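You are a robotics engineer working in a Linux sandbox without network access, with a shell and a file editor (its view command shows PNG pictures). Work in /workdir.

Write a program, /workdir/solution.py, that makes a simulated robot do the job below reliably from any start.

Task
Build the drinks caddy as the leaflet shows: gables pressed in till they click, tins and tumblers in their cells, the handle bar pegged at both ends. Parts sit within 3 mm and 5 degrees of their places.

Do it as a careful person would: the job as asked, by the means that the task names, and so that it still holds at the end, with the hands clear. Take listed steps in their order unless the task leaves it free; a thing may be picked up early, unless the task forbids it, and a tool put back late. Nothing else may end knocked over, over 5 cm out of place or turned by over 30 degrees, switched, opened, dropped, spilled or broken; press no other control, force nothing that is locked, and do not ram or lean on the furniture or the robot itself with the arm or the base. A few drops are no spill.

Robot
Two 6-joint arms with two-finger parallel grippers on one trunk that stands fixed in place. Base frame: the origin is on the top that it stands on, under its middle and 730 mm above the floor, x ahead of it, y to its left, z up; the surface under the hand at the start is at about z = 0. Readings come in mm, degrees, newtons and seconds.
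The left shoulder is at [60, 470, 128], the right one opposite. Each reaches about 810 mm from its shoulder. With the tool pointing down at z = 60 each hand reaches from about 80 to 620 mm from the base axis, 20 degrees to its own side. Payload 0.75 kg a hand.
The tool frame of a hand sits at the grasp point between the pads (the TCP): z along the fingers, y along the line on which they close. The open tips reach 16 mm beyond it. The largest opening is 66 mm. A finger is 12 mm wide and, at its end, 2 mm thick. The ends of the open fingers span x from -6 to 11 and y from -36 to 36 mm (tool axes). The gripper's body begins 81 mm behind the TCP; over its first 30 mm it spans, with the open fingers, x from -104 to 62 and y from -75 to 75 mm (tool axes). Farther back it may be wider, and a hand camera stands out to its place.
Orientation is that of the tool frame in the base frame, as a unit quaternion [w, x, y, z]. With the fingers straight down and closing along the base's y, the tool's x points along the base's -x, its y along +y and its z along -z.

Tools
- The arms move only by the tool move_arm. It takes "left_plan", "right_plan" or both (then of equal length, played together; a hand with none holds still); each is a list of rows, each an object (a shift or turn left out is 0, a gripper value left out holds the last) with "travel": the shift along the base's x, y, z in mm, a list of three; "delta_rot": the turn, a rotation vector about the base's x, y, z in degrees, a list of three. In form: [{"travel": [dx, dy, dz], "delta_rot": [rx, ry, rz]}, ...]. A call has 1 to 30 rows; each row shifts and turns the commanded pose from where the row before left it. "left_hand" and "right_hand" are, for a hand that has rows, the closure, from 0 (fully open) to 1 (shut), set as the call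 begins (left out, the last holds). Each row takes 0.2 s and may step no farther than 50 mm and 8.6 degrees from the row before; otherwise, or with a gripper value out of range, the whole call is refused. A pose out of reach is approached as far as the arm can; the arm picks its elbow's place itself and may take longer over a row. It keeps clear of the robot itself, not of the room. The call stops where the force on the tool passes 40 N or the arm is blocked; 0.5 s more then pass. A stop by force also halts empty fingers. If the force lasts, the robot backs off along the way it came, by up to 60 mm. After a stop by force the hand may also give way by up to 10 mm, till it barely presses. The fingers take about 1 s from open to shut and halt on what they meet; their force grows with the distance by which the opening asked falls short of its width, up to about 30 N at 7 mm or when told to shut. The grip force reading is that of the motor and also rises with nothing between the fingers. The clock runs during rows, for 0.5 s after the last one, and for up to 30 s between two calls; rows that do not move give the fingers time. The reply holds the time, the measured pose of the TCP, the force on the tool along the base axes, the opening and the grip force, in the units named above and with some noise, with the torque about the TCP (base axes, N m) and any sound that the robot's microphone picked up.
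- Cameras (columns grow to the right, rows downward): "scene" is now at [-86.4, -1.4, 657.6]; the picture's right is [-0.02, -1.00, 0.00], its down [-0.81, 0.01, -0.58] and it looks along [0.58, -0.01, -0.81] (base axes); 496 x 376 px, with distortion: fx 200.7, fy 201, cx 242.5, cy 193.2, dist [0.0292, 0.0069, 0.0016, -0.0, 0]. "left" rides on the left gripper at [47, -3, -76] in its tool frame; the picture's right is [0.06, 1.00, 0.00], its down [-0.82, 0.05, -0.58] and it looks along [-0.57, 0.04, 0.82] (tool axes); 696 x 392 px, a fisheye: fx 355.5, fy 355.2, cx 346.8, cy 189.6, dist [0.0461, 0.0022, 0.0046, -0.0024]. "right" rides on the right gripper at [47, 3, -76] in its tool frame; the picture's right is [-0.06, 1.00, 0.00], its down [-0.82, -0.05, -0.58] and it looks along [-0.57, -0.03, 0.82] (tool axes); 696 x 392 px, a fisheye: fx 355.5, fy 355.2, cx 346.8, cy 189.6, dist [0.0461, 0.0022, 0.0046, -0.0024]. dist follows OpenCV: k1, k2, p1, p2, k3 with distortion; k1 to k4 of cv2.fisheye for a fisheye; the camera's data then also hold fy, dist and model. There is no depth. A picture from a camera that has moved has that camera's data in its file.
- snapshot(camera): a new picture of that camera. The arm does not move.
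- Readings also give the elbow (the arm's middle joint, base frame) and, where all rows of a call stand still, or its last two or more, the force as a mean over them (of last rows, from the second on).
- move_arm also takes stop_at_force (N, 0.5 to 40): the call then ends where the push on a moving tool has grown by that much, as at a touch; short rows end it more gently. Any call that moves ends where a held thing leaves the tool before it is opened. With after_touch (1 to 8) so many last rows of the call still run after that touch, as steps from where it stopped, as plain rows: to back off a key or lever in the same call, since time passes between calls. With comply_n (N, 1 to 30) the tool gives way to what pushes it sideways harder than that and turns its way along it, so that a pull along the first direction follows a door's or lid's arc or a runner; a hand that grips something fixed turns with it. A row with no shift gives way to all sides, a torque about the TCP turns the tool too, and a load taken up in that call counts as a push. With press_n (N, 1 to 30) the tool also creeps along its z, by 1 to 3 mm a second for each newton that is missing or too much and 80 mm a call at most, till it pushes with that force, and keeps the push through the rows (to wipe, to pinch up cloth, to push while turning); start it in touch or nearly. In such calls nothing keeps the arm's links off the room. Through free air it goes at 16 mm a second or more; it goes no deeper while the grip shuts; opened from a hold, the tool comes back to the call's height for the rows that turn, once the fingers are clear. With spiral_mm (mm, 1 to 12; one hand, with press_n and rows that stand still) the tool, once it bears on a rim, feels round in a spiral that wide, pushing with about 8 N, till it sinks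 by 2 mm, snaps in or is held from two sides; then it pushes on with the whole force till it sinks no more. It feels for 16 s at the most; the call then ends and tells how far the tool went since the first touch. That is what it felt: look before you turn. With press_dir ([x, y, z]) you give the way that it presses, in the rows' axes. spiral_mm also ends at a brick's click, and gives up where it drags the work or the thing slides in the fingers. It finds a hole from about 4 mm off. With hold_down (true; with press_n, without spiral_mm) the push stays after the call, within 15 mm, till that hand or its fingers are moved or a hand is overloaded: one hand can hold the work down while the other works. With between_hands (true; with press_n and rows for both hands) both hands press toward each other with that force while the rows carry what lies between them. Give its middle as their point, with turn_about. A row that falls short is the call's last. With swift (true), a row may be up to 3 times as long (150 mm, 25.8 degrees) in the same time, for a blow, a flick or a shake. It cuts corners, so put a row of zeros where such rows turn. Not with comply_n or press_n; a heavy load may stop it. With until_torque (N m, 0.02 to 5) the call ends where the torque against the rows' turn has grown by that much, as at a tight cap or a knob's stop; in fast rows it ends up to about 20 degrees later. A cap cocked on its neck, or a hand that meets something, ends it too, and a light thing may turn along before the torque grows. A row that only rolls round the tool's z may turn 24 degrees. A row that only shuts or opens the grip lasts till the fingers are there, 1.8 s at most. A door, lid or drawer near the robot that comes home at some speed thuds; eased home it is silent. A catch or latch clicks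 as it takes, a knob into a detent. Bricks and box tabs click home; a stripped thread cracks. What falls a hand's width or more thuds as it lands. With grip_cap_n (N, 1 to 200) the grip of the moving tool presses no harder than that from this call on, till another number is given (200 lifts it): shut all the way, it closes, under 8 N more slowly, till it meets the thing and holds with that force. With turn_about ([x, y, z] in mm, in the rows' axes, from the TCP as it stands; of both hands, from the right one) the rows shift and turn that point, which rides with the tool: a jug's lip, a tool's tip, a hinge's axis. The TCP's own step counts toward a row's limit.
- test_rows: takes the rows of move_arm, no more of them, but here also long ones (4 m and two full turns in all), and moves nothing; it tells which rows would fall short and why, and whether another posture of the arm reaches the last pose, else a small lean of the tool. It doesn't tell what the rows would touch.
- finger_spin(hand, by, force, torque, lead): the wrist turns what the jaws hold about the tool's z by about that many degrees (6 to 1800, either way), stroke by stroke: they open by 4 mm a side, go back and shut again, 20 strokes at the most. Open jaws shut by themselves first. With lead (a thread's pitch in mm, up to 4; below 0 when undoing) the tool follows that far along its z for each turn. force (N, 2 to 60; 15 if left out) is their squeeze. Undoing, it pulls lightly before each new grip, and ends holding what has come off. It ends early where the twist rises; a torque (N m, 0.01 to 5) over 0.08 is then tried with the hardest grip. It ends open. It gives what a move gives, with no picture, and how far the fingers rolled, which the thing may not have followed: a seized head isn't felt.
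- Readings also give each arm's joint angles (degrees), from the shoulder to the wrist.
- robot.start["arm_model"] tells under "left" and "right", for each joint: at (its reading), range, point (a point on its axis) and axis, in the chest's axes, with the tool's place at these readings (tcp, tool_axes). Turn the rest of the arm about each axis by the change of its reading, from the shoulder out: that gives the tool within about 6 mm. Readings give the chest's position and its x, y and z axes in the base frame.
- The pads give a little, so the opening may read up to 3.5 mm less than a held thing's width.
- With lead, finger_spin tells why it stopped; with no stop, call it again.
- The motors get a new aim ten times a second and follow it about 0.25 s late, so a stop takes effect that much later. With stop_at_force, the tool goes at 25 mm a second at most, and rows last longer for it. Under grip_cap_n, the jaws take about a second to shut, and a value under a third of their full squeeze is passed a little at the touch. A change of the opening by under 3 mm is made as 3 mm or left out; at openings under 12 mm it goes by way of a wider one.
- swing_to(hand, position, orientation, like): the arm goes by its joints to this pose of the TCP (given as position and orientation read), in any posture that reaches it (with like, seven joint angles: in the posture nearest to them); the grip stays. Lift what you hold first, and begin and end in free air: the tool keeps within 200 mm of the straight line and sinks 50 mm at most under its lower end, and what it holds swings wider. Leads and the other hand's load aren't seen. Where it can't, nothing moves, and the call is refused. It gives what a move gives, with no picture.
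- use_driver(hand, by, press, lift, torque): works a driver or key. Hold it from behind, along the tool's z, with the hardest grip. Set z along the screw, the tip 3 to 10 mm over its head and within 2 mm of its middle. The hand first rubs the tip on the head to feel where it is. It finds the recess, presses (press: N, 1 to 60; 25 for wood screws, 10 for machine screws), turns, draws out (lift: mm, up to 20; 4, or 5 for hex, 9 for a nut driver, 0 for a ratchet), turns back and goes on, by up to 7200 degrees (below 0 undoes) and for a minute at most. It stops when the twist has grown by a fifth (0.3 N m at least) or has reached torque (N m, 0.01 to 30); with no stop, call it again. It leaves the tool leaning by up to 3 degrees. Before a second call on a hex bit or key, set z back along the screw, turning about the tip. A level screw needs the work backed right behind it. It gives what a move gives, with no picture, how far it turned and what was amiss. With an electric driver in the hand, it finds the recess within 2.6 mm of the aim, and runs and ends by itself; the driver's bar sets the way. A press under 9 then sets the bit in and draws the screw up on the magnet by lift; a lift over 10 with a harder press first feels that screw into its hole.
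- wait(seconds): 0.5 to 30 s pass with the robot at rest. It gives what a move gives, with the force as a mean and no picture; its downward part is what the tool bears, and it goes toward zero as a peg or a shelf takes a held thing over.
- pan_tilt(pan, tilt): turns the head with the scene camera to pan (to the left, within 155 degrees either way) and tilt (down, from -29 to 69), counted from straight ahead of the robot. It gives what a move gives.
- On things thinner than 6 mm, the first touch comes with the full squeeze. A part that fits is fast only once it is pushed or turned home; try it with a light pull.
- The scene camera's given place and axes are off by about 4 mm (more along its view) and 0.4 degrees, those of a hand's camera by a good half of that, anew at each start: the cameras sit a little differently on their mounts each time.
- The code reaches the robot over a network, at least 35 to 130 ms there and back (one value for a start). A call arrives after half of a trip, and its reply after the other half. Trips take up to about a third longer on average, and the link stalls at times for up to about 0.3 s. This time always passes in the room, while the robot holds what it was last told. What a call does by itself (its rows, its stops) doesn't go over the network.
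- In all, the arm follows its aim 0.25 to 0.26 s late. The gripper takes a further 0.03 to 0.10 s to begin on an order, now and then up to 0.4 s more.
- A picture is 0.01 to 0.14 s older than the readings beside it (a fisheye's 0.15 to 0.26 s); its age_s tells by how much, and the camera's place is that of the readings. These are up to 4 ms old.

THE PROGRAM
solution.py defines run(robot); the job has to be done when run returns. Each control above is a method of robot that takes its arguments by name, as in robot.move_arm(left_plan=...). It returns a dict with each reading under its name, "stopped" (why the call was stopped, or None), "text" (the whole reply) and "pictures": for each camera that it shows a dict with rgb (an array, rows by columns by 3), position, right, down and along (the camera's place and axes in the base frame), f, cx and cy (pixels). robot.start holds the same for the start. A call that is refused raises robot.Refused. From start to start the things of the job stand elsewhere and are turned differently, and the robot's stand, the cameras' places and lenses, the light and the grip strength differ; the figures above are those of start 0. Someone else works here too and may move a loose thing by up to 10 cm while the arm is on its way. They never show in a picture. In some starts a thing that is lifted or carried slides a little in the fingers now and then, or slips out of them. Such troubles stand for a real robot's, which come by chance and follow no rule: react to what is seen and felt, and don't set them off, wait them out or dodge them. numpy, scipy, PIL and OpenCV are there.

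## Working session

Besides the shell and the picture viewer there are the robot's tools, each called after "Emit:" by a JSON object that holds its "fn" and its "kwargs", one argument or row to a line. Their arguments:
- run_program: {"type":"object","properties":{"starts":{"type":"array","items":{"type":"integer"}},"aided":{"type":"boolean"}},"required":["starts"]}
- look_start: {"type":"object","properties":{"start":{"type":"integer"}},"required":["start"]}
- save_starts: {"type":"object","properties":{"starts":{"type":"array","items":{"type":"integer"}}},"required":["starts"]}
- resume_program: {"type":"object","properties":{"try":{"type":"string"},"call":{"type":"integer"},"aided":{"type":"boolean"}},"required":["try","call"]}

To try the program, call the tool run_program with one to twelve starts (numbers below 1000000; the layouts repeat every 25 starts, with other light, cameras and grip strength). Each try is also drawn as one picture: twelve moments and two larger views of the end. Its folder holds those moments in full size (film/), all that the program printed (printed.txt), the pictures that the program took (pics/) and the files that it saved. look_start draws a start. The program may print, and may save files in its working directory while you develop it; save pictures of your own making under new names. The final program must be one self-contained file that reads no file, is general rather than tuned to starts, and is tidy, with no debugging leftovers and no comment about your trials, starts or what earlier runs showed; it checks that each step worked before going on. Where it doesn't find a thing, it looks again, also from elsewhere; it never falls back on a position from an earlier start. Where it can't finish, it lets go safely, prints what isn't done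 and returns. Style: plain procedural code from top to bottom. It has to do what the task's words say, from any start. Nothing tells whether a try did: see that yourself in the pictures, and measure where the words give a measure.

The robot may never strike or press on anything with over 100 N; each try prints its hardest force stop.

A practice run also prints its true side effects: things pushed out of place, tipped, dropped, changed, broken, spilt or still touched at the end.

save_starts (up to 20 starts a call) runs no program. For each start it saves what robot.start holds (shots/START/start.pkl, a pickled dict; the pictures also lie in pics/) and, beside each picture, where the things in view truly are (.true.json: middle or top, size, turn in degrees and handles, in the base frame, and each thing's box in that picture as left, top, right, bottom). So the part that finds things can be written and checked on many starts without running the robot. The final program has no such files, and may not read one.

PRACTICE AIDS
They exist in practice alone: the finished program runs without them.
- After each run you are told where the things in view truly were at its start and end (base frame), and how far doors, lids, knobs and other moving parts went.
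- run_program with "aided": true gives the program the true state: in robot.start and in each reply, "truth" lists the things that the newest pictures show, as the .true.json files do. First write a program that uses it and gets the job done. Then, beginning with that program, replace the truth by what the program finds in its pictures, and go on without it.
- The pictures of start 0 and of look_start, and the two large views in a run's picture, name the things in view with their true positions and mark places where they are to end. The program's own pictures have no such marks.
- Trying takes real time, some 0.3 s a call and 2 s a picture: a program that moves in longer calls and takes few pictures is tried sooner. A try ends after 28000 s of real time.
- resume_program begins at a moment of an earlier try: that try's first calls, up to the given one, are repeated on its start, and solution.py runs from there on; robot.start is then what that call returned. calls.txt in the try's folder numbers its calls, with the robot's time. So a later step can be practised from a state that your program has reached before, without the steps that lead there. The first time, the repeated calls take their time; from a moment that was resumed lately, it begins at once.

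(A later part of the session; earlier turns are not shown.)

```bash
cd /workdir && cat src/c_vision.py src/d_motion.py
```

```text
# ---------------------------------------------------------------- pictures

def project(view, points):
    """Pixels of points in the base frame."""
    x, y, z = np.moveaxis((points - view.T[:3, 3]) @ view.T[:3, :3], -1, 0)
    k = view.dist
    if view.fisheye:
        r = np.hypot(x, y) + 1e-9
        t = np.arctan2(r, z)
        scale = t * np.polyval([k[3], k[2], k[1], k[0], 1], t * t) / r
        a, b = x * scale, y * scale
    else:
        x, y = (x / np.maximum(z, 1)).clip(-2, 2), (y / np.maximum(z, 1)).clip(-2, 2)
        rr = x * x + y * y
        scale = np.polyval([k[4], k[1], k[0], 1], rr)
        a = x * scale + 2 * k[2] * x * y + k[3] * (rr + 2 * x * x)
        b = y * scale + 2 * k[3] * x * y + k[2] * (rr + 2 * y * y)
    return np.stack([a, b], -1) * view.focus + view.centre


def rays_through(view, pixels):
    K = np.array([[view.focus[0], 0, view.centre[0]], [0, view.focus[1], view.centre[1]], [0, 0, 1]])
    undistort = cv2.fisheye.undistortPoints if view.fisheye else cv2.undistortPoints
    flat = undistort(np.asarray(pixels, float).reshape(-1, 1, 2), K, view.dist)[:, 0]
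    return unit(np.c_[flat, np.ones(len(flat))]) @ view.T[:3, :3].T


def given_pose(picture):
    u, _, v = np.linalg.svd(np.array([picture["right"], picture["down"], picture["along"]]).T)
    return pose(picture["position"], u @ v)


def new_view(camera, picture, T, screens):
    """A picture with its camera's pose and the parts of the robot that screen things in it."""
    return Record(camera=camera, T=T, screens=screens, rgb=picture["rgb"].astype(np.float32),
                  focus=np.array([picture["f"], picture["fy"]]), centre=np.array([picture["cx"], picture["cy"]]),
                  dist=np.array(picture["dist"], float), fisheye=picture["model"] == "fisheye")


def in_picture(view, pixels, border=0):
    return ((pixels > border) & (pixels < np.array(view.rgb.shape[1::-1]) - 1 - border)).all(-1)


def sample(image, pixels):
    flat = pixels.reshape(len(pixels), -1, 2).astype(np.float32)
    values = cv2.remap(image, flat, None, cv2.INTER_LINEAR, borderMode=cv2.BORDER_REPLICATE)
    return values.reshape(pixels.shape[:-1] + image.shape[2:])


def hue_of(rgb):
    """Red and blue against green, which shade leaves about the same."""
    logs = np.log(rgb + 6)
    return logs[..., ::2] - logs[..., 1:2]


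HUES = {"table": (-0.23, -0.07), "wood": (0.13, -0.44), "brown": (0.34, -0.56), "red": (0.9, -0.2),
        "blue": (-0.5, 0.36), "orange": (0.6, -0.95), "yellow": (0.06, -1.3), "purple": (0.5, 0.66)}


def likeness(rgb, colour):
    """From 0 to 1: how well pixels agree with a material."""
    if colour == "black":
        return 1 / (1 + (rgb[..., 1] / 50) ** 4)
    if colour == "steel":
        tolerance = 0.06 + 0.16 / (1 + (rgb[..., 1:2] / 60) ** 8)
        spread = (((hue_of(rgb) - (-0.02, 0.03)) / tolerance) ** 2).sum(-1)
        return 1 / (1 + (spread / 4) ** 2) / (1 + (rgb[..., 1] / 95) ** 6)
    usual = np.array(HUES[colour])
    size, way = norm(usual), unit(usual)
    miss = hue_of(rgb) - usual
    along = miss @ way
    spread = (along / np.where(along > 0, 0.4 * size, 0.24 * size)) ** 2
    spread += (miss @ [-way[1], way[0]] / (0.04 + 0.07 * size)) ** 2
    return 1 / (1 + (spread / 4) ** 2)


def table_gains(view, bodies):
    """The gains that give the bare table its usual hue; None where too little of it shows."""
    height, width = view.rgb.shape[:2]
    pixels = np.stack(np.meshgrid(np.arange(6, width, 12), np.arange(6, height, 12)), -1).reshape(-1, 2)
    rays = rays_through(view, pixels)
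    ground = view.T[:3, 3] - rays * view.T[2, 3] / np.minimum(rays[:, 2:], -1e-3)
    rgb = sample(cv2.blur(view.rgb, (5, 5)), pixels)
    bare = (ground[:, 0] > 60) & (ground[:, 0] < 500) & (np.abs(ground[:, 1]) < 420)
    bare &= (cast(bodies + view.screens, view.T[:3, 3], rays)[1] < 0) & (rgb[:, 1] > 55) & (rgb[:, 1] < 230)
    bare &= np.linalg.norm(hue_of(rgb) - HUES["table"], axis=1) < 0.22
    if bare.sum() < 40:
        return None
    red, blue = np.exp(1.06 * (HUES["table"] - np.median(hue_of(rgb[bare]), axis=0)))
    return np.array([red, 1, blue], np.float32) * 120 / np.median(rgb[bare, 1])


# ---------------------------------------------------------------- fitting shapes to edges

FIRM = 0.35


def freedom(spread, bodies=(), views=(), frame=None):
    """A way in which some bodies and cameras may be off together: three shifts and three turns in a frame."""
    frame = (list(bodies) + list(views))[0].T if frame is None else frame
    return Record(spread=np.array(spread, float), bodies=list(bodies), views=list(views), frame=frame.copy())


def among(thing, things):
    return any(thing is other for other in things)


def visible_marks(view, body, scene):
    """The body's edge marks that should show in a picture, and what should lie on their two sides."""
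    shape, R, eye = body.shape, body.T[:3, :3], view.T[:3, 3]
    points = apply(body.T, shape.marks)
    distance = np.linalg.norm(points - eye, axis=1)
    sight = (points - eye) / distance[:, None]
    one, two = shape.one @ R.T, shape.two @ R.T
    front_one, front_two = (one * sight).sum(1) < 0, (two * sight).sum(1) < 0
    across = np.cross(sight, shape.along @ R.T)
    pixels = project(view, points)
    keep = np.where((one * two).sum(1) > 0.9, front_one != front_two, front_one | front_two)
    keep &= in_picture(view, pixels, 4) & (np.linalg.norm(across, axis=1) > 0.25) & (sight @ view.T[:3, 2] > 0.3)
    keep = np.flatnonzero(keep)
    keep = keep[np.unique(pixels[keep] // 3, axis=0, return_index=True)[1]]
    if len(keep) < 3:
        return None
    points, distance, sight, across = points[keep], distance[keep], sight[keep], unit(across[keep])
    across *= np.sign((across * (one + two)[keep]).sum(1))[:, None]
    aside = across * 1.2 / view.focus[0]
    reach, met, normals = cast(scene, eye, unit(np.vstack([sight - aside, sight + aside])))
    reach, met, normals = reach.reshape(2, -1), met.reshape(2, -1), normals.reshape(2, -1, 3)
    colours = np.array([other.shape.colour for other in scene] + ["table"])[met]
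    flush = (colours[0] == colours[1]) & ((normals[0] * normals[1]).sum(1) > 0.95) & (np.abs(reach[0] - reach[1]) < 4)
    keep = (met[0] == [other is body for other in scene].index(True)) & ~flush & (colours[1] != "dark")
    keep &= (reach.min(0) > distance - 3 - 0.03 * distance)
    if keep.sum() < 3:
        return None
    return Record(view=view, body=body, points=points[keep], across=across[keep] * distance[keep, None] / view.focus[0],
                  along=np.cross(sight, across)[keep] * distance[keep, None] / view.focus[0],
                  same=(colours[0] == colours[1])[keep], lit=(normals[0, :, 2] - normals[1, :, 2])[keep])


def find_edges(marks, reach):
    """Adds to each mark the three likeliest edges on a line across it: offsets in pixels, and weights."""
    view, colour = marks.view, marks.body.shape.colour
    pixels = project(view, marks.points)
    tangent = unit(project(view, marks.points + marks.along) - pixels)
    marks.normal = tangent[:, ::-1] * [1, -1]
    marks.normal *= np.sign((marks.normal * (project(view, marks.points + marks.across) - pixels)).sum(1))[:, None]
    offsets = np.arange(-reach - 3, reach + 3.1, 0.5)
    lines = pixels[:, None] + marks.normal[:, None] * offsets[:, None]
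    rgb = np.mean([sample(view.rgb, lines + k * tangent[:, None]) for k in (-1.2, 0, 1.2)], axis=0)
    slope = np.linalg.norm(ndimage.gaussian_filter1d(rgb, 1.3, axis=1, order=1), axis=2)
    before, here, after = slope[:, 4:-6], slope[:, 5:-5], slope[:, 6:-4]
    inner, outer = rgb[:, 1:-9], rgb[:, 9:-1]
    contrast = here / (12 + (inner + outer).mean(2) / 2)
    weights = ((here > before) & (here >= after)) * contrast ** 2 / (contrast ** 2 + 0.04 ** 2)
    brighter = np.tanh(5 * np.log((inner.sum(2) + 20) / (outer.sum(2) + 20)))
    shading = 0.5 + 0.5 * brighter * np.tanh(3 * marks.lit + 0.6)[:, None]
    own = likeness(rgb, colour)
    weights *= (0.03 + own[:, 1:-9]) * np.where(marks.same[:, None], shading, 1 - 0.9 * own[:, 9:-1])
    weights *= in_picture(view, lines[:, 5:-5], 2)
    best = np.argsort(-weights, axis=1)[:, :3]
    fine = offsets[5:-5] + (0.25 * (before - after) / np.minimum(before - 2 * here + after, -1e-6)).clip(-0.3, 0.3)
    marks.offsets, marks.weights = np.take_along_axis(fine, best, 1), np.take_along_axis(weights, best, 1)
    return marks


def edge_slopes(marks, freedoms):
    """How many pixels each mark moves across its edge for each usual error of the freedoms."""
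    pixels = project(marks.view, marks.points)
    pull = np.stack([((project(marks.view, marks.points + 0.1 * axis) - pixels) * marks.normal).sum(1) * 10
                     for axis in np.eye(3)], 1)
    blocks = []
    for free in freedoms:
        R, sign = free.frame[:3, :3], among(marks.body, free.bodies) - among(marks.view, free.views)
        lever = np.radians(np.cross(marks.points - free.frame[:3, 3], pull))
        blocks.append(sign * np.hstack([pull @ R, lever @ R]) * free.spread)
    return np.hstack(blocks)


def best_step(slopes, offsets, weights, so_far, reach):
    """The errors that lay most marks on edges, and the information on them."""
    def shares(x, blur):
        miss = offsets - (x @ slopes.T)[..., None]
        return weights * np.exp(-0.5 * (miss / blur) ** 2)

    def merit(x, blur):
        return 0.3 * np.log(0.1 + shares(x, blur).sum(-1)).sum(-1) - 0.5 * ((x + so_far) ** 2).sum(-1)

    def climb(x, blurs):
        for blur in blurs:
            share = shares(x, blur)
            share /= 0.1 + share.sum(1, keepdims=True)
            scale = 0.3 / blur ** 2
            information = scale * (slopes.T * share.sum(1)) @ slopes + np.eye(len(x))
            x = np.linalg.solve(information, scale * slopes.T @ (share * offsets).sum(1) - so_far)
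        return x, information

    blurs = list(np.geomspace(max(reach / 4, 1), 0.6, 7)) + [0.6] * 2
    starts = [np.zeros(len(so_far))]
    if reach > 5:
        ways = np.linalg.svd(slopes, full_matrices=False)
        spans = np.minimum(1.3, 0.45 * reach * math.sqrt(len(slopes)) / (ways.S[:4] + 1e-9))
        tries = np.random.default_rng(0).normal(size=(400, len(spans))) * spans @ ways.Vh[:4]
        starts += list(tries[np.argsort(-merit(tries, blurs[0]))[:8]])
    return max((climb(x, blurs) for x in starts), key=lambda found: merit(found[0], 0.8))


def riders(free):
    return free.bodies + free.views + [screen for view in free.views for screen in view.screens]


def displace(free, errors):
    change = free.frame @ twist(errors * free.spread) @ inverse(free.frame)
    for thing in riders(free):
        thing.T = change @ thing.T
    free.frame = change @ free.frame


def fit(views, bodies, scene, freedoms, reaches):
    """Moves bodies and cameras, within the freedoms, till the edges agree with the pictures."""
    freedoms = [Record(**vars(free)) for free in freedoms]
    so_far, information, found = np.zeros(6 * len(freedoms)), np.eye(6 * len(freedoms)), []
    for reach in reaches:
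        found = [visible_marks(view, body, scene + view.screens) for view in views for body in bodies]
        found = [find_edges(marks, reach) for marks in found if marks]
        if not found:
            break
        for marks in found:
            marks.slopes = edge_slopes(marks, freedoms)
        step, information = best_step(*(np.vstack([getattr(marks, name) for marks in found])
                                        for name in ("slopes", "offsets", "weights")), so_far, reach)
        so_far += step
        for marks in found:
            marks.hits = ((np.abs(marks.offsets - (marks.slopes @ step)[:, None]) < 1.1) & (marks.weights > 0.15)).any(1)
        for free, errors in zip(freedoms, step.reshape(-1, 6)):
            displace(free, errors)
    return Record(marks=found, information=information, errors=so_far.reshape(-1, 6))


def support(result, *bodies):
    """The share of some bodies' expected edges that the pictures showed."""
    hits = [marks.hits for marks in result.marks if among(marks.body, bodies)]
    return sum(hit.sum() for hit in hits) / (sum(len(hit) for hit in hits) + 5)


def firmness(result, bodies):
    """The support of just those edges that hold the first freedom in its worst direction."""
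    shown, expected = np.zeros((6, 6)), np.zeros((6, 6))
    for marks in result.marks:
        if among(marks.body, bodies):
            slopes = marks.slopes[:, :6]
            shown += slopes[marks.hits].T @ slopes[marks.hits]
            expected += slopes.T @ slopes
    slack = (1e-3 * np.trace(expected) + 1e-9) * np.eye(6)
    return np.linalg.eigvals(np.linalg.solve(expected + slack, shown + slack * support(result, *bodies))).real.min()


def fit_widely(views, bodies, scene, freedoms, reaches, tries=10):
    """The best of some fits, each begun with what the first freedom moves somewhere else; a firm one is the last."""
    things, judged = [thing for free in freedoms for thing in riders(free)], freedoms[0].bodies
    starts, results = [thing.T for thing in things], []
    for errors in np.vstack([np.zeros(6), 2 * np.random.default_rng(5).normal(size=(tries, 6))]):
        for thing, T in zip(things, starts):
            thing.T = T
        loose = [Record(**vars(free)) for free in freedoms]
        displace(loose[0], errors * (freedoms[0].spread > 1.2))
        result = fit(views, bodies, scene, loose, reaches)
        result.firmness, result.poses = firmness(result, judged), [thing.T for thing in things]
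        results.append(result)
        if result.firmness > FIRM:
            break
    best = max(results, key=lambda result: support(result, *judged) + 0.5 * result.firmness + 0.04 * (result is results[0]))
    for thing, T in zip(things, best.poses):
        thing.T = T
    return best


# ---------------------------------------------------------------- searching by colour

def screened(view, bodies, step=4):
    """The pixels in which those bodies or the robot show."""
    height, width = view.rgb.shape[:2]
    pixels = np.stack(np.meshgrid(np.arange(0, width, step), np.arange(0, height, step)), -1) + (step - 1) / 2
    met = cast(bodies + view.screens, view.T[:3, 3], rays_through(view, pixels))[1].reshape(pixels.shape[:2])
    return np.kron(met >= 0, np.ones((step, step), bool))[:height, :width]


def colour_map(view, colour, hidden):
    """Per pixel: above zero for the colour, below for any other, and zero where nothing can be told."""
    image = (likeness(cv2.GaussianBlur(view.rgb, (0, 0), 0.7), colour) - 0.4).astype(np.float32)
    image[hidden] = image[[0, -1]] = image[:, [0, -1]] = 0
    return image


def agreement(view, image, marks, poses, width):
    """For each pose: how well marks have their colour on the inside and, on the outline, not on the outside."""
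    points, along, one, two = (np.einsum("nij,mj->nmi", poses[:, :3, :3], part) for part in marks)
    points = points + poses[:, None, :3, 3]
    sight = points - view.T[:3, 3]
< truncated lines 301-342 >
...om_rotvec(random.uniform(-math.pi, math.pi, (1200, 3)) * free[3:]).as_matrix()
    anchors = np.einsum("nij,nj->ni", poses[:, :3, :3], random.choice(marks[0], 1200))
    poses[:, :3, 3] = (random.choice(seeds, 1200) - anchors) * free[:3]
    scores = merits(poses, size / 30)
    for stride, kept in zip(np.geomspace(0.1, 0.008, 9), (60, 50, 40, 30, 24, 18, 14, 12, 12)):
        poses = poses[apart(poses, scores, size * (stride if count == 1 else 0.3))[:kept]].repeat(16, 0)
        steps = random.normal(size=(len(poses), 6)) * free * stride * (np.arange(len(poses)) % 16 > 0)[:, None]
        poses[:, :3, :3] = Rotation.from_rotvec(steps[:, 3:] * 2.5).as_matrix() @ poses[:, :3, :3]
        poses[:, :3, 3] += steps[:, :3] * size
        scores = merits(poses, size * stride / 3)
    return [(poses[i], scores[i]) for i in apart(poses, scores, size / 3)[:count]]


def apart(poses, scores, distance):
    """The numbers of the best poses, leaving out those near a better one."""
    left, chosen = np.argsort(-scores), []
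    while len(left) and len(chosen) < 60:
        chosen.append(left[0])
        left = left[np.linalg.norm(poses[left, :3, 3] - poses[left[0], :3, 3], axis=1) > distance]
    return chosen


# ---------------------------------------------------------------- moving
#
# Each joint rests somewhere in a band round its command: it trails by its friction and hangs by its
# share of the weight. The commands lead by that much, and a Kalman filter learns the amounts:
# sag (6), friction (6) and the error of the book-kept command (6).

SAG = np.array([0.0, 1.25, 0.25, 0.0, 0.17, 0.0])
FRICTION = np.array([0.12, 1.15, 0.4, 0.08, 0.2, 0.12])
LAG_SPREAD = np.r_[0.1, 0.3, 0.2, 0.2, 0.2, 0.1, 0.2 * FRICTION, 3, 3, 6, 0.5, 0.5, 0.5]
SCATTER = np.array([0.55, 0.55, 0.55, 0.12, 0.12, 0.12])
COMPLIANCE = np.array([0.24, 0.26, 0.2, 0.8, 0.55, 1.0])
FULL_OPENING = 66.0


def new_arm(hand, reading):
    q = read_joints(hand, reading)
    arm = Record(hand=hand, q=q, lag=np.r_[SAG, FRICTION, np.zeros(6)], lag_cov=np.diag(LAG_SPREAD ** 2),
                 base=np.eye(4), offsets=np.zeros(6), mount=np.eye(4),
                 camera=inverse(forward(hand, q)) @ given_pose(reading["pictures"][hand]),
                 opening=reading[hand + "_grip_width"], force=np.zeros(3), holds=None, hold=None, grip=None)
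    lose_command(arm)
    return arm


def tool(arm, q=None):
    """Where the tool truly is, or would be at other joint readings."""
    return arm.base @ forward(arm.hand, (arm.q if q is None else q) + arm.offsets)


def postures(arm, poses):
    """The joint readings for true poses."""
    return solve_joints(arm.hand, inverse(arm.base) @ poses) - arm.offsets


def joints_for(arm, T, spare=0.0):
    """The joint readings for a pose; None unless it lies within reach with that many degrees to spare."""
    q = postures(arm, T)
    return q if spare_of(q) > spare else None


def arm_bodies(arm):
    joints = chain(arm.hand, arm.q)[1]
    links = [link_body(joints[0] * [1, 1, 0], joints[0], 75), link_body(joints[0], joints[2], 50),
             link_body(joints[2], joints[3], 50)]
    return gripper_bodies(tool(arm), arm.opening) + links


def carry(arm):
    if arm.holds:
        arm.holds.T = tool(arm) @ inverse(arm.grip)


def take_reading(job, reading):
    for arm in job.arms.values():
        arm.q = read_joints(arm.hand, reading)
        arm.opening = reading[arm.hand + "_grip_width"]
        arm.force = np.array(reading[arm.hand + "_force"])
        carry(arm)
    return reading


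def weight_shares(q):
    """How each joint's sag and friction compare with those at a middling reach."""
    lever = (0.55 * math.sin(math.radians(q[1] + 11)) + 0.45 * math.sin(math.radians(q[1] + q[2]))) / 0.75
    return np.array([1, lever, 1, 1, 1, 1]), np.array([1, 0.4 + 0.6 * abs(lever), 1, 1, 1, 1])


def command_for(arm, q, side):
    """The command under which the joints come to rest at q, when they get there from that side."""
    hanging, rubbing = weight_shares(q)
    return moved(forward(arm.hand, q + side * rubbing * arm.lag[6:12] - hanging * arm.lag[:6]), -arm.lag[12:])


def learn_lag(arm, sliding, distance):
    """Updates the lag model from the joints that were sliding when the arm came to rest."""
    aimed = solve_joints(arm.hand, moved(arm.command, arm.lag[12:]))
    if spare_of(aimed) < -5:
        return
    hanging, rubbing = weight_shares(arm.q)
    to_joints = np.linalg.inv(jacobian(arm.hand, arm.q))
    arm.lag_cov[12:, 12:] += np.diag((0.35 + min(distance, 300) / 90) * SCATTER) ** 2
    H = np.hstack([np.diag(hanging), -np.diag(rubbing * arm.side), to_joints])
    miss = wrap(arm.q - aimed) - H[:, :12] @ arm.lag[:12]
    noise = to_joints * SCATTER ** 2 @ to_joints.T + np.diag(np.where(sliding, 0.03, FRICTION) ** 2)
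    gain = arm.lag_cov @ H.T @ np.linalg.inv(H @ arm.lag_cov @ H.T + noise)
    arm.lag = arm.lag + gain @ miss
    arm.lag[6:12] = arm.lag[6:12].clip(0.4 * FRICTION, 2 * FRICTION)
    arm.lag_cov = arm.lag_cov - gain @ H @ arm.lag_cov


def send(job, arm, commands, still=0, **options):
    """Plays a list of commanded poses; returns the last reading."""
    rows, last = [], arm.command
    for command in commands:
        step = gap(last, command)
        count = int(max(norm(step[:3]) / 49, norm(step[3:]) / 8.5)) + 1
        rows += [step / count] * count
        last = command
    rows += [np.zeros(6)] * still
    for batch in np.array_split(rows, math.ceil(len(rows) / 30)):
        plan = [{"travel": row[:3].tolist(), "delta_rot": row[3:].tolist()} for row in batch]
        reading = take_reading(job, job.robot.move_arm(**{arm.hand + "_plan": plan}, **options))
        for row in batch:
            arm.command = moved(arm.command, row)
        if reading["stopped"] or "press_n" in options:
            lose_command(arm)
            break
    check_hold(arm)
    return reading


def check_hold(arm):
    if arm.holds and arm.opening < 0.4 * arm.hold.width:
        part, arm.holds = arm.holds, None
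        lose(part)
        raise Trouble(f"the {part.kind} slipped out of the fingers")


def lose(part):
    part.last_spot, part.T, part.base, part.done = part.T[:3, 3], None, None, False


def lose_command(arm):
    """Where the command is not known, it is taken to be the one that holds the arm where it is."""
    arm.side = np.zeros(6)
    arm.lag[12:] = arm.lag_cov[12:, :] = arm.lag_cov[:, 12:] = 0
    arm.lag_cov[12:, 12:] = np.diag(LAG_SPREAD[12:]) ** 2
    arm.command = command_for(arm, arm.q, arm.side)


def eased(size):
    """The shares of a way at which rows end, easing in and out; at full speed it would take size rows."""
    count = math.ceil(size) + (2 if size > 1 else 0)
    speeds = np.minimum(1, np.minimum(np.arange(1, count + 1) / 2, np.arange(count, 0, -1) ** 2 / 6))
    return np.cumsum(speeds) / speeds.sum()


def line(arm, A, B, pace):
    """Joint angles, a row apart, on the straight way from A to B."""
    step = gap(A, B)
    size = max(norm(step[:3]) / pace, norm(step[3:]) / min(7.5, pace / 3), 0.1)
    path = [joints_for(arm, moved(A, step * share)) for share in eased(size)]
    if any(q is None for q in path):
        raise NoWay(f"a pose is out of the {arm.hand} arm's reach")
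    return path


def sweep(hand, a, b, pace):
    """Joint angles, a row apart, on the even way from one posture to another."""
    spots = np.array([forward(hand, a + (b - a) * share)[:3, 3] for share in np.linspace(0, 1, 5)])
    length = np.linalg.norm(np.diff(spots, axis=0), axis=1).sum()
    turned = max(np.abs(b - a).max(), norm(gap(forward(hand, a), forward(hand, b))[3:]))
    return [a + (b - a) * share for share in eased(max(length / pace, turned / 7.5, 0.1))]


def follow(job, arm, path, still=1, free=True, **options):
    """Leads the arm through joint angles. With free, it touches nothing and the lag is learnt."""
    commands, before, start = [], arm.q, arm.q
    for q in path:
        arm.side = (arm.side + (q - before) / (0.03 + 0.1 * FRICTION)).clip(-1, 1)
        commands.append(command_for(arm, q, arm.side))
        before = q
    reading = send(job, arm, commands, still, **options)
    if free and still and not reading["stopped"]:
        learn_lag(arm, (arm.q - start) * arm.side > 0.1, 7 * np.abs(arm.q - start).max())
    return reading


def go(job, arm, target, pace=30, **options):
    return follow(job, arm, line(arm, tool(arm), target, pace), **options)


def bear_on(job, arm, force):
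    """Pushes on what the tool touches, leading each joint by as much as it gives under that force."""
    give = COMPLIANCE * (np.degrees(jacobian(arm.hand, arm.q)[:3]).T @ force / 1000)
    start, end = solve_joints(arm.hand, np.array([arm.command, command_for(arm, arm.q + give, arm.side)]))
    return send(job, arm, [forward(arm.hand, start + (end - start) * share) for share in np.linspace(0.15, 1, 7)], still=3)


def closure(arm, width):
    return {arm.hand + "_hand": min(1.0, max(0.0, 1 - width / FULL_OPENING))}


def set_opening(job, arm, width, **options):
    return send(job, arm, [], 1, **closure(arm, width), **options)


# ---------------------------------------------------------------- keeping clear

POST = make_shape("dark", [round_piece((60, 0), (60, 30), sides=8), box(-130, 40, -40, 40, 30, 560)], 0)
PALM_POINTS = np.vstack([PALM.marks[PALM.marks[:, 2] > -150],
                         list(itertools.product((-18, 0, 18), range(-64, 65, 16), [-68]))])
LINK_SPOTS = np.linspace(0, 1, 7)[:, None]
BEND_RADIUS = 62.0
WALL_WAYS = np.array([[1, 0], [0, 1], [0, -1]])
CELL, CORNER = 10.0, np.array([-250.0, -900.0])
NOWHERE = Record(heights=np.full((1, 1), -1e3), walls=np.full(3, 1e4))


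def hand_points(opening, held=None, grip=None):
    """Points on a hand, and on what it holds, in the tool's frame."""
    points = [finger.marks + [0, side * opening / 2, 0] for side, finger in zip((-1, 1), FINGERS)] + [PALM_POINTS]
    if held:
        points.append(apply(inverse(grip), held.shape.marks[::3]))
    return np.vstack(points)


def placed_bodies(job):
    return [body for body in job.bodies if body.T is not None]


def fixed_obstacles(job, but):
    return [body for body in placed_bodies(job) if not among(body, but)] + [new_body("post", np.eye(4), POST)]


def obstacles(job, arm):
    return fixed_obstacles(job, [arm.holds]) + arm_bodies(job.arms[OTHER[arm.hand]])


def above_ground(job, points):
    """How high points lie above the table and the strange things on it."""
    cells = ((points[..., :2] - CORNER) / CELL).round().astype(int).clip(0, np.array(job.heights.shape) - 1)
    return points[..., 2] - job.heights[cells[..., 0], cells[..., 1]]


def room_for(job, points, radii, bodies, enough):
    """The least distance, up to enough, from some balls to the table, walls, strange things and those bodies."""
    to_walls = (job.walls - points[:, :2] @ WALL_WAYS.T).min(1)
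    room = min(enough, (np.minimum(above_ground(job, points), to_walls) - radii).min())
    for body in bodies:
        corners = apply(body.T, body.shape.corners)
        slack = (radii + enough)[:, None]
        near = np.flatnonzero(((points > corners.min(0) - slack) & (points < corners.max(0) + slack)).all(1))
        if len(near):
            wary = 12 if body.shape.colour == "dark" else 0
            depth = depth_in(body.shape, apply(inverse(body.T), points[near]))
            room = min(room, (depth - radii[near]).min() - wary)
    return room


def clearance(job, arm, path, points, bodies, enough=30.0, margins=0.0):
    """The least room, beyond any margins, that an arm has on a path, with those points in its tool's frame."""
    balls = []
    for q in path:
        T, joints, _ = chain(arm.hand, q + arm.offsets)
        bend = joints[0] + rz(q[0]) @ ry(q[1]) @ (ELBOW[2] * UP)
        balls.append(np.vstack([apply(T, points), joints[2] + LINK_SPOTS * (joints[3] - joints[2]), apply(T, [0, 0, -160]), bend]))
    balls = apply(arm.base, balls)
    radii = np.r_[np.zeros(len(points)), np.full(len(LINK_SPOTS) + 1, 42.0), BEND_RADIUS] + np.broadcast_to(margins, len(path))[:, None]
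    gripper = balls[:, :len(points)] - SHOULDER[arm.hand]
    own_base = np.maximum(np.hypot(gripper[..., 0], gripper[..., 1]) - 80, gripper[..., 2] - 50) - radii[:, :len(points)]
    return min(own_base.min(), room_for(job, balls.reshape(-1, 3), radii.ravel(), bodies, enough))


def raised(arm, q, level):
    """The posture with the tool lifted to a level, and drawn in if it has to be."""
    T = tool(arm, q)
    inward = unit((SHOULDER[arm.hand] - T[:3, 3]) * [1, 1, 0])
    for pull in range(0, 200, 25):
        lifted = joints_for(arm, shifted(T, max(0, level - T[2, 3]) * UP + pull * inward), 3)
        if lifted is not None and np.abs(lifted - q).max() < 90:
            return lifted
    return q


def route(job, arm, goal, margin):
    """Joint angles, a row apart, on a free way to a posture."""
    hand, start, bodies = arm.hand, arm.q, obstacles(job, arm)
    points = hand_points(arm.opening, arm.holds, arm.grip)
    at_ends = [min(margin, clearance(job, arm, [q], points, bodies)) for q in (start, goal)]
    levels = (0, 150, 190, 230, 270, 310, 360)
    random = np.random.default_rng(2)
    plans = [[raised(arm, start, level), raised(arm, goal, level)] for level in levels]
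    for _ in range(40):
        middle = ((start + goal) / 2 + random.normal(size=6) * [20, 15, 15, 10, 10, 30]).clip(JOINT_LOW + 8, JOINT_HIGH - 8)
        plans.append([raised(arm, q, random.choice(levels[1:])) for q in (start, middle, goal)])
    for wanted, plan in itertools.product((margin, margin / 3), plans):
        stops = [start] + plan + [goal]
        legs = [(a, b) for a, b in zip(stops, stops[1:]) if np.abs(b - a).max() > 0.01] or [(start, goal)]
        path = [start] + [q for a, b in legs for q in sweep(hand, a, b, 18)]
        spots = np.array([forward(hand, q)[:3, 3] for q in path])
        needs = [room - 1 + 0.3 * np.maximum(0, np.linalg.norm(spots - spots[end], axis=1) - 70)
                 for room, end in zip(at_ends, (0, -1))]
        if clearance(job, arm, path, points, bodies, 1, np.minimum(wanted, np.minimum(*needs))) >= 0:
            return [q for a, b in legs for q in sweep(hand, a, b, 34 if arm.holds else 44)]
    raise NoWay(f"the {hand} arm finds no free way")


def travel(job, arm, target, **options):
    """Takes the tool to a pose by a free way."""
    goal = joints_for(arm, target)
    if goal is None:
        raise NoWay(f"a pose is out of the {arm.hand} arm's reach")
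    if follow(job, arm, route(job, arm, goal, job.margin), 2, **options)["stopped"]:
        raise Trouble(f"the {arm.hand} arm was stopped on its way")


def park(job, arm):
    """Takes an arm out of the way, and out of the head camera's view of the work."""
    side = np.sign(SHOULDER[arm.hand][1])
    home = pose([290, side * 420, 330], rz(-side * 10) @ ry(-15) @ DOWN)
    if norm(gap(tool(arm), home)[:3]) > 30:
        travel(job, arm, home)
```

```bash
cd /workdir && sed -n 295,345p src/c_vision.py; cat src/e_looking.py src/f_finding.py
```

```text
def agreement(view, image, marks, poses, width):
    """For each pose: how well marks have their colour on the inside and, on the outline, not on the outside."""
    points, along, one, two = (np.einsum("nij,mj->nmi", poses[:, :3, :3], part) for part in marks)
    points = points + poses[:, None, :3, 3]
    sight = points - view.T[:3, 3]
    across = np.cross(sight, along)
    across = unit(across * np.sign((across * (one + two)).sum(-1, keepdims=True)))
    outline = (one * sight).sum(-1) * (two * sight).sum(-1) < 0
    inner = sample(image, project(view, points - np.where(outline[..., None], across * width, (one + two) * 1.5)))
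    outer = sample(image, project(view, points + across * width))
    return inner.mean(1) - 0.7 * (outer * outline).sum(1) / (outline.sum(1) + 2)


def hunt(views, parts, low, high, known=(), resting=True, count=1):
    """Poses, best first and with their merits, at which a group of parts would explain the pictures.

    The parts are bodies posed in the group's frame; low and high bound the space that is searched.
    A resting group stands on the table; any other may lie anyhow."""
    random = np.random.default_rng(1)
    hidden = [screened(view, list(known)) for view in views]
    layers = []
    for colour in dict.fromkeys(part.shape.colour for part in parts):
        marks = np.hstack([[apply(part.T, part.shape.marks)]
                           + [way @ part.T[:3, :3].T for way in (part.shape.along, part.shape.one, part.shape.two)]
                           for part in parts if part.shape.colour == colour])
        layers.append((marks[:, random.permutation(marks.shape[1])[:130]],
                       [colour_map(view, colour, mask) for view, mask in zip(views, hidden)]))
    marks, images = layers[0]
    size = norm(np.ptp(marks[0], axis=0))
    spots = random.uniform(low, high, (300, 200, 3))
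    votes = np.array([sample(image, project(view, spots)) for view, image in zip(views, images)])
    seeds = spots[(votes.min(0) > -0.1) & (votes.sum(0) > 0.15 * min(2, len(views)))]
    if not len(seeds):
        return []

    def merits(poses, blur):
        total = 0
        for layer_marks, layer_images in layers:
            for view, image in zip(views, layer_images):
                grain = norm(poses[0, :3, 3] - view.T[:3, 3]) / view.focus[0]
                soft = cv2.GaussianBlur(image, (0, 0), max(0.3, blur / grain))
                total = total + agreement(view, soft, layer_marks, poses, max(2.5, grain, blur))
        return total / len(layers) / len(views)

    free = np.array([1, 1, 0, 0, 0, 1] if resting else [1] * 6)
    poses = np.tile(np.eye(4), (1200, 1, 1))
    poses[:, :3, :3] = Rotation.from_rotvec(random.uniform(-math.pi, math.pi, (1200, 3)) * free[3:]).as_matrix()
    anchors = np.einsum("nij,nj->ni", poses[:, :3, :3], random.choice(marks[0], 1200))
    poses[:, :3, 3] = (random.choice(seeds, 1200) - anchors) * free[:3]
    scores = merits(poses, size / 30)


# ---------------------------------------------------------------- looking

def group_of(job, base):
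    """A body with all that stands on or in it."""
    return [base] + [body for body in job.bodies if body.base is base]


def camera_pose(arm, q=None):
    return tool(arm, q) @ arm.camera @ arm.mount


def look(job, camera):
    """Takes a picture, balanced so that the table has its usual colour."""
    picture = job.robot.snapshot(camera=camera)["pictures"][camera]
    screens = []
    if camera == "scene":
        T = job.head_error @ given_pose(picture)
    else:
        arm = job.arms[camera]
        arm.q = solve_joints(camera, given_pose(picture) @ inverse(arm.camera))
        T = camera_pose(arm)
        carry(arm)
    for arm in job.arms.values():
        parts = arm_bodies(arm)
        screens += parts[:2] if arm.hand == camera else parts
    view = new_view(camera, picture, T, screens)
    gains = table_gains(view, placed_bodies(job))
    if gains is not None:
        job.gains[camera].append(gains)
    if job.gains[camera]:
        view.rgb *= np.median(job.gains[camera][-9:], axis=0)
    return view


def viewpoint(arm, target, azimuth, dip, distance):
    """The tool's pose from which its camera sees a point between the open fingers."""
    R = rz(azimuth) @ ry(dip - 65) @ DOWN
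    eye = target - distance * R @ ry(-25) @ UP
    return pose(eye - R @ arm.camera[:3, 3], R)


def viewpoints(job, arm, target, dips, distances, azimuths=range(0, 360, 20)):
    """The viewpoints that an arm reaches."""
    found = []
    for azimuth, dip, distance in itertools.product(azimuths, dips, distances):
        T = viewpoint(arm, target, azimuth, dip, distance)
        q = joints_for(arm, T, 8)
        if q is not None:
            found.append(Record(T=T, q=q, azimuth=azimuth, dip=dip, distance=distance))
    return found


def make_way(job, arm, poses):
    """Parks the other arm if it would be near this one at those poses."""
    other = job.arms[OTHER[arm.hand]]
    points = hand_points(FULL_OPENING, arm.holds, arm.grip)
    if not other.holds and clearance(NOWHERE, arm, postures(arm, np.array(poses)), points, arm_bodies(other)) < 30:
        park(job, other)


def reach(job, arm, target, **options):
    """Takes the tool to a pose, with the other arm out of the way."""
    make_way(job, arm, [target])
    try:
        travel(job, arm, target, **options)
    except NoWay:
        park(job, job.arms[OTHER[arm.hand]])
        travel(job, arm, target, **options)


def look_from(job, arm, choices, cost, aside=True):
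    """A picture from the cheapest of some viewpoints that an arm gets to; with aside, the other arm may have to give way."""
    points = hand_points(FULL_OPENING)
    bodies = fixed_obstacles(job, []) if aside else obstacles(job, arm)
    free = (choice for choice in sorted(choices, key=cost) if clearance(job, arm, [choice.q], points, bodies) >= job.margin)
    for choice in itertools.islice(free, 4):
        try:
            if norm(gap(tool(arm), choice.T)) > 8:
                (reach if aside else travel)(job, arm, choice.T, **closure(arm, FULL_OPENING))
            return look(job, arm.hand)
        except NoWay:
            continue
    raise NoWay(f"the {arm.hand} camera finds no place to look from")


def effort(arm, q):
    return np.abs(q - arm.q).max()


# ---------------------------------------------------------------- calibrating
#
# The motors read each joint with a constant error, and each arm's base and camera sit a little off
# their given places. All this follows from pictures of the caddy's floor and of the fingertips, taken
# in very different postures.

CALIBRATION_SPREAD = np.array([[1.2, 0.6, 0.6, 2.5, 2, 2.5], [3, 3, 2, 0.3, 0.3, 0.01], [1.5, 1.5, 1.5, 0.2, 0.2, 0.2]])


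def new_sight(arm, q, T, error, result, slack):
    """A measured camera pose with what turns a miss against it into standard deviations."""
    cov = np.linalg.inv(result.information) * np.outer(error.spread, error.spread) + np.diag(slack) ** 2
    return Record(hand=arm.hand, q=q, T=T, whiten=np.linalg.inv(np.linalg.cholesky(cov)))


def sight_fingertips(arm, view):
    """Measures the hand camera's pose against its fingertips; None if they do not show well."""
    tips = finger_bodies(tool(arm), arm.opening, FINGERTIPS)
    bare = Record(**dict(vars(view), screens=[]))
    error = freedom([3, 3, 3, 0.6, 0.6, 0.6], views=[bare], frame=tool(arm))
    result = fit([bare], tips, tips, [error], (20, 5, 3))
    if min(support(result, tip) for tip in tips) < 0.3:
        return None
    return new_sight(arm, None, inverse(tool(arm)) @ bare.T, error, result, [0.4, 0.25, 0.4, 0.15, 0.15, 0.15])


def sight_floor(job, arm, view, rough):
    """Measures the hand camera's pose against the floor; None if the floor does not show well."""
    floor = job.floor
    if rough:
        reach = np.array([170, 170, 0])
        found = hunt([view], [new_body("floor", pose(12 * UP))], floor.T[:3, 3] - reach, floor.T[:3, 3] + reach)
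        if not found:
            return None
        seen = min((found[0][0] @ pose(12 * UP, rz(half)) for half in (0, 180)), key=lambda T: norm(gap(T, floor.T)[3:]))
        if norm(gap(seen, floor.T)[3:]) < 12:
            view.T = floor.T @ inverse(seen) @ view.T
            for screen in view.screens:
                screen.T = floor.T @ inverse(seen) @ screen.T
    error = freedom([8, 8, 8, 3, 3, 3], views=[view], frame=floor.T)
    result = fit([view], [floor], placed_bodies(job), [error], (20, 8, 3, 3))
    if support(result, floor) < 0.55:
        return None
    return new_sight(arm, arm.q, inverse(floor.T) @ view.T, error, result, [0.2, 0.2, 0.2, 0.05, 0.05, 0.05])


def solve_calibration(job, sights):
    start = job.floor.T

    def residuals(x):
        for arm, (offsets, base, mount) in zip(job.arms.values(), x[:36].reshape(2, 3, 6) * CALIBRATION_SPREAD):
            shoulder = pose(SHOULDER[arm.hand])
            arm.offsets, arm.base, arm.mount = offsets, shoulder @ twist(base) @ inverse(shoulder), twist(mount)
        job.floor.T = start @ pose([10 * x[36], 10 * x[37], 0], rz(3 * x[38]))
        rows = [x]
        for sight in sights:
            arm = job.arms[sight.hand]
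            seen = arm.camera @ arm.mount if sight.q is None else inverse(job.floor.T) @ camera_pose(arm, sight.q)
            rows.append(sight.whiten @ gap(np.eye(4), seen @ inverse(sight.T)))
        return np.concatenate(rows)

    job.calibration = least_squares(residuals, np.r_[job.calibration[:36], 0, 0, 0], loss="soft_l1", f_scale=3,
                                    ftol=1e-4, max_nfev=12).x
    residuals(job.calibration)


def calibrate(job):
    sights = []
    for arm in job.arms.values():
        choices = viewpoints(job, arm, job.floor.T[:3, 3], (35, 50, 65, 80), (240, 300, 360))
        visited, taken = [], 0
        while taken < 7 and len(visited) < 12:
            def cost(choice):
                if not visited:
                    return effort(arm, choice.q) + 3 * abs(choice.dip - 60)
                novelty = min(norm((choice.q - q) * [2, 1, 1, 1, 1, 0.5]) for q in visited)
                return 0.25 * effort(arm, choice.q) - novelty
            try:
                view = look_from(job, arm, choices, cost, aside=False)
            except NoWay:
                break
            visited.append(arm.q)
            tips = sight_fingertips(arm, view) if taken < 2 else None
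            sight = sight_floor(job, arm, view, rough=taken < 3)
            if sight:
                sights += [sight, tips] if tips else [sight]
                taken += 1
                solve_calibration(job, sights)
        if taken < 4:
            raise Trouble(f"the {arm.hand} camera does not see the caddy's floor")
        park(job, arm)


# ---------------------------------------------------------------- finding things

SEARCHED = (([60, -560], [680, 760]), ([60, -280], [680, 760]))


def map_room(job, views):
    """Finds the table's far edges, and how high any strange things on it may be."""
    ground = np.stack(np.meshgrid(*map(np.arange, job.heights.shape), [0], indexing="ij"), -1)[:, :, 0] * CELL
    ground[..., :2] += CORNER
    column = ground[:, :, None] + np.arange(0, 330, 15)[:, None] * UP
    bare, odd = np.zeros((2,) + column.shape[:3], bool)
    for view in views:
        hidden = ndimage.binary_dilation(screened(view, placed_bodies(job)), iterations=5)
        table = likeness(cv2.GaussianBlur(view.rgb, (0, 0), 1), "table") > 0.35
        pixels = project(view, column)
        shown = in_picture(view, pixels, 2) & ((column - view.T[:3, 3]) @ view.T[:3, 2] > 150)
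        bare |= shown & (sample(np.float32(table), pixels) > 0.5)
        odd |= shown & (sample(np.float32(~table & ~hidden), pixels) > 0.5)
    top = ndimage.binary_opening(bare[..., 0], iterations=2)
    xs, ys = ground[top.sum(1) > 20, 0, 0], ground[0, top.sum(0) > 20, 1]
    job.walls = np.array([xs.max(initial=600), ys.max(initial=560), -ys.min(initial=-560)])
    strange = ndimage.binary_opening(odd[..., 0] & ~bare[..., 0], iterations=2)
    inside = (ground[..., 0] > 0) & (ground[..., :2] @ WALL_WAYS.T < job.walls - 20).all(-1)
    heights = np.minimum(15 * np.cumprod(~bare, axis=2).sum(2), 50 + 1.5 * CELL * ndimage.distance_transform_edt(strange))
    job.heights = ndimage.grey_dilation(heights * (strange & inside), size=3)


def rest_pose(body):
    return pose(-body.shape.low[2] * UP)


def put_group(job, body, T):
    """Sets a body to a pose; what it carries goes with it."""
    for part in group_of(job, body)[1:]:
        part.T = T @ (part.seat if part.T is None else inverse(body.T) @ part.T)
    body.T = T


def candidates(job, body, views, low, high, count=1):
    """Poses and merits at which a loose thing, standing as it should, may be."""
    group = group_of(job, body)
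    parts = [new_body(part.kind, rest_pose(body) @ (np.eye(4) if part is body else part.seat), TELLING.get(part.kind))
             for part in sorted(group, key=lambda part: part.shape.colour == "wood")]
    heights = apply(parts[0].T, parts[0].shape.corners)[:, 2]
    known = [other for other in placed_bodies(job) if not among(other, group)]
    found = hunt(views, parts, [*low[:2], heights.min()], [*high[:2], heights.max()], known, count=count)
    return [(T @ rest_pose(body), merit) for T, merit in found]


def mirrors_table(view, T):
    """Whether the side of a tumbler at that pose has the table's colour, as polished steel has."""
    side = T[:3, 3] + 20 * unit((view.T[:3, 3] - T[:3, 3]) * [1, 1, 0]) + np.arange(0, 50, 8)[:, None] * UP
    return likeness(sample(view.rgb, project(view, side)), "table").mean() > 0.5


def find_standing(job, body, view, low, high):
    """Looks in a picture for a loose thing that stands as it should; tells whether it was found."""
    group, found = group_of(job, body), []
    for T, merit in candidates(job, body, [view], low, high, count=8 if body.kind == "tumbler" else 4):
        if merit > (0.1 if body.shape.colour == "wood" else 0.37) and (body.kind != "tumbler" or mirrors_table(view, T)):
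            put_group(job, body, T)
            found.append((merit + support(refine(job, body, [view], 5), *group), [part.T for part in group]))
    best = max(found, key=lambda item: item[0], default=(0, None))
    for number, part in enumerate(group):
        part.T = best[1][number] if best[0] > 0.65 else None
    return body.T is not None


def scene_view(job, pan, tilt=58):
    take_reading(job, job.robot.pan_tilt(pan=pan, tilt=tilt))
    take_reading(job, job.robot.wait(seconds=0.5))
    return look(job, "scene")


def survey(job):
    """Finds all but the pegs with the head camera, and maps the room."""
    for arm in job.arms.values():
        park(job, arm)
    views = [scene_view(job, pan) for pan in (40, -40, 0)][::-1]
    for body in job.bodies:
        if body.base is None and body.kind != "peg":
            any(find_standing(job, body, view, *SEARCHED[body.kind in LIDS]) for view in views)
    map_room(job, views)
```

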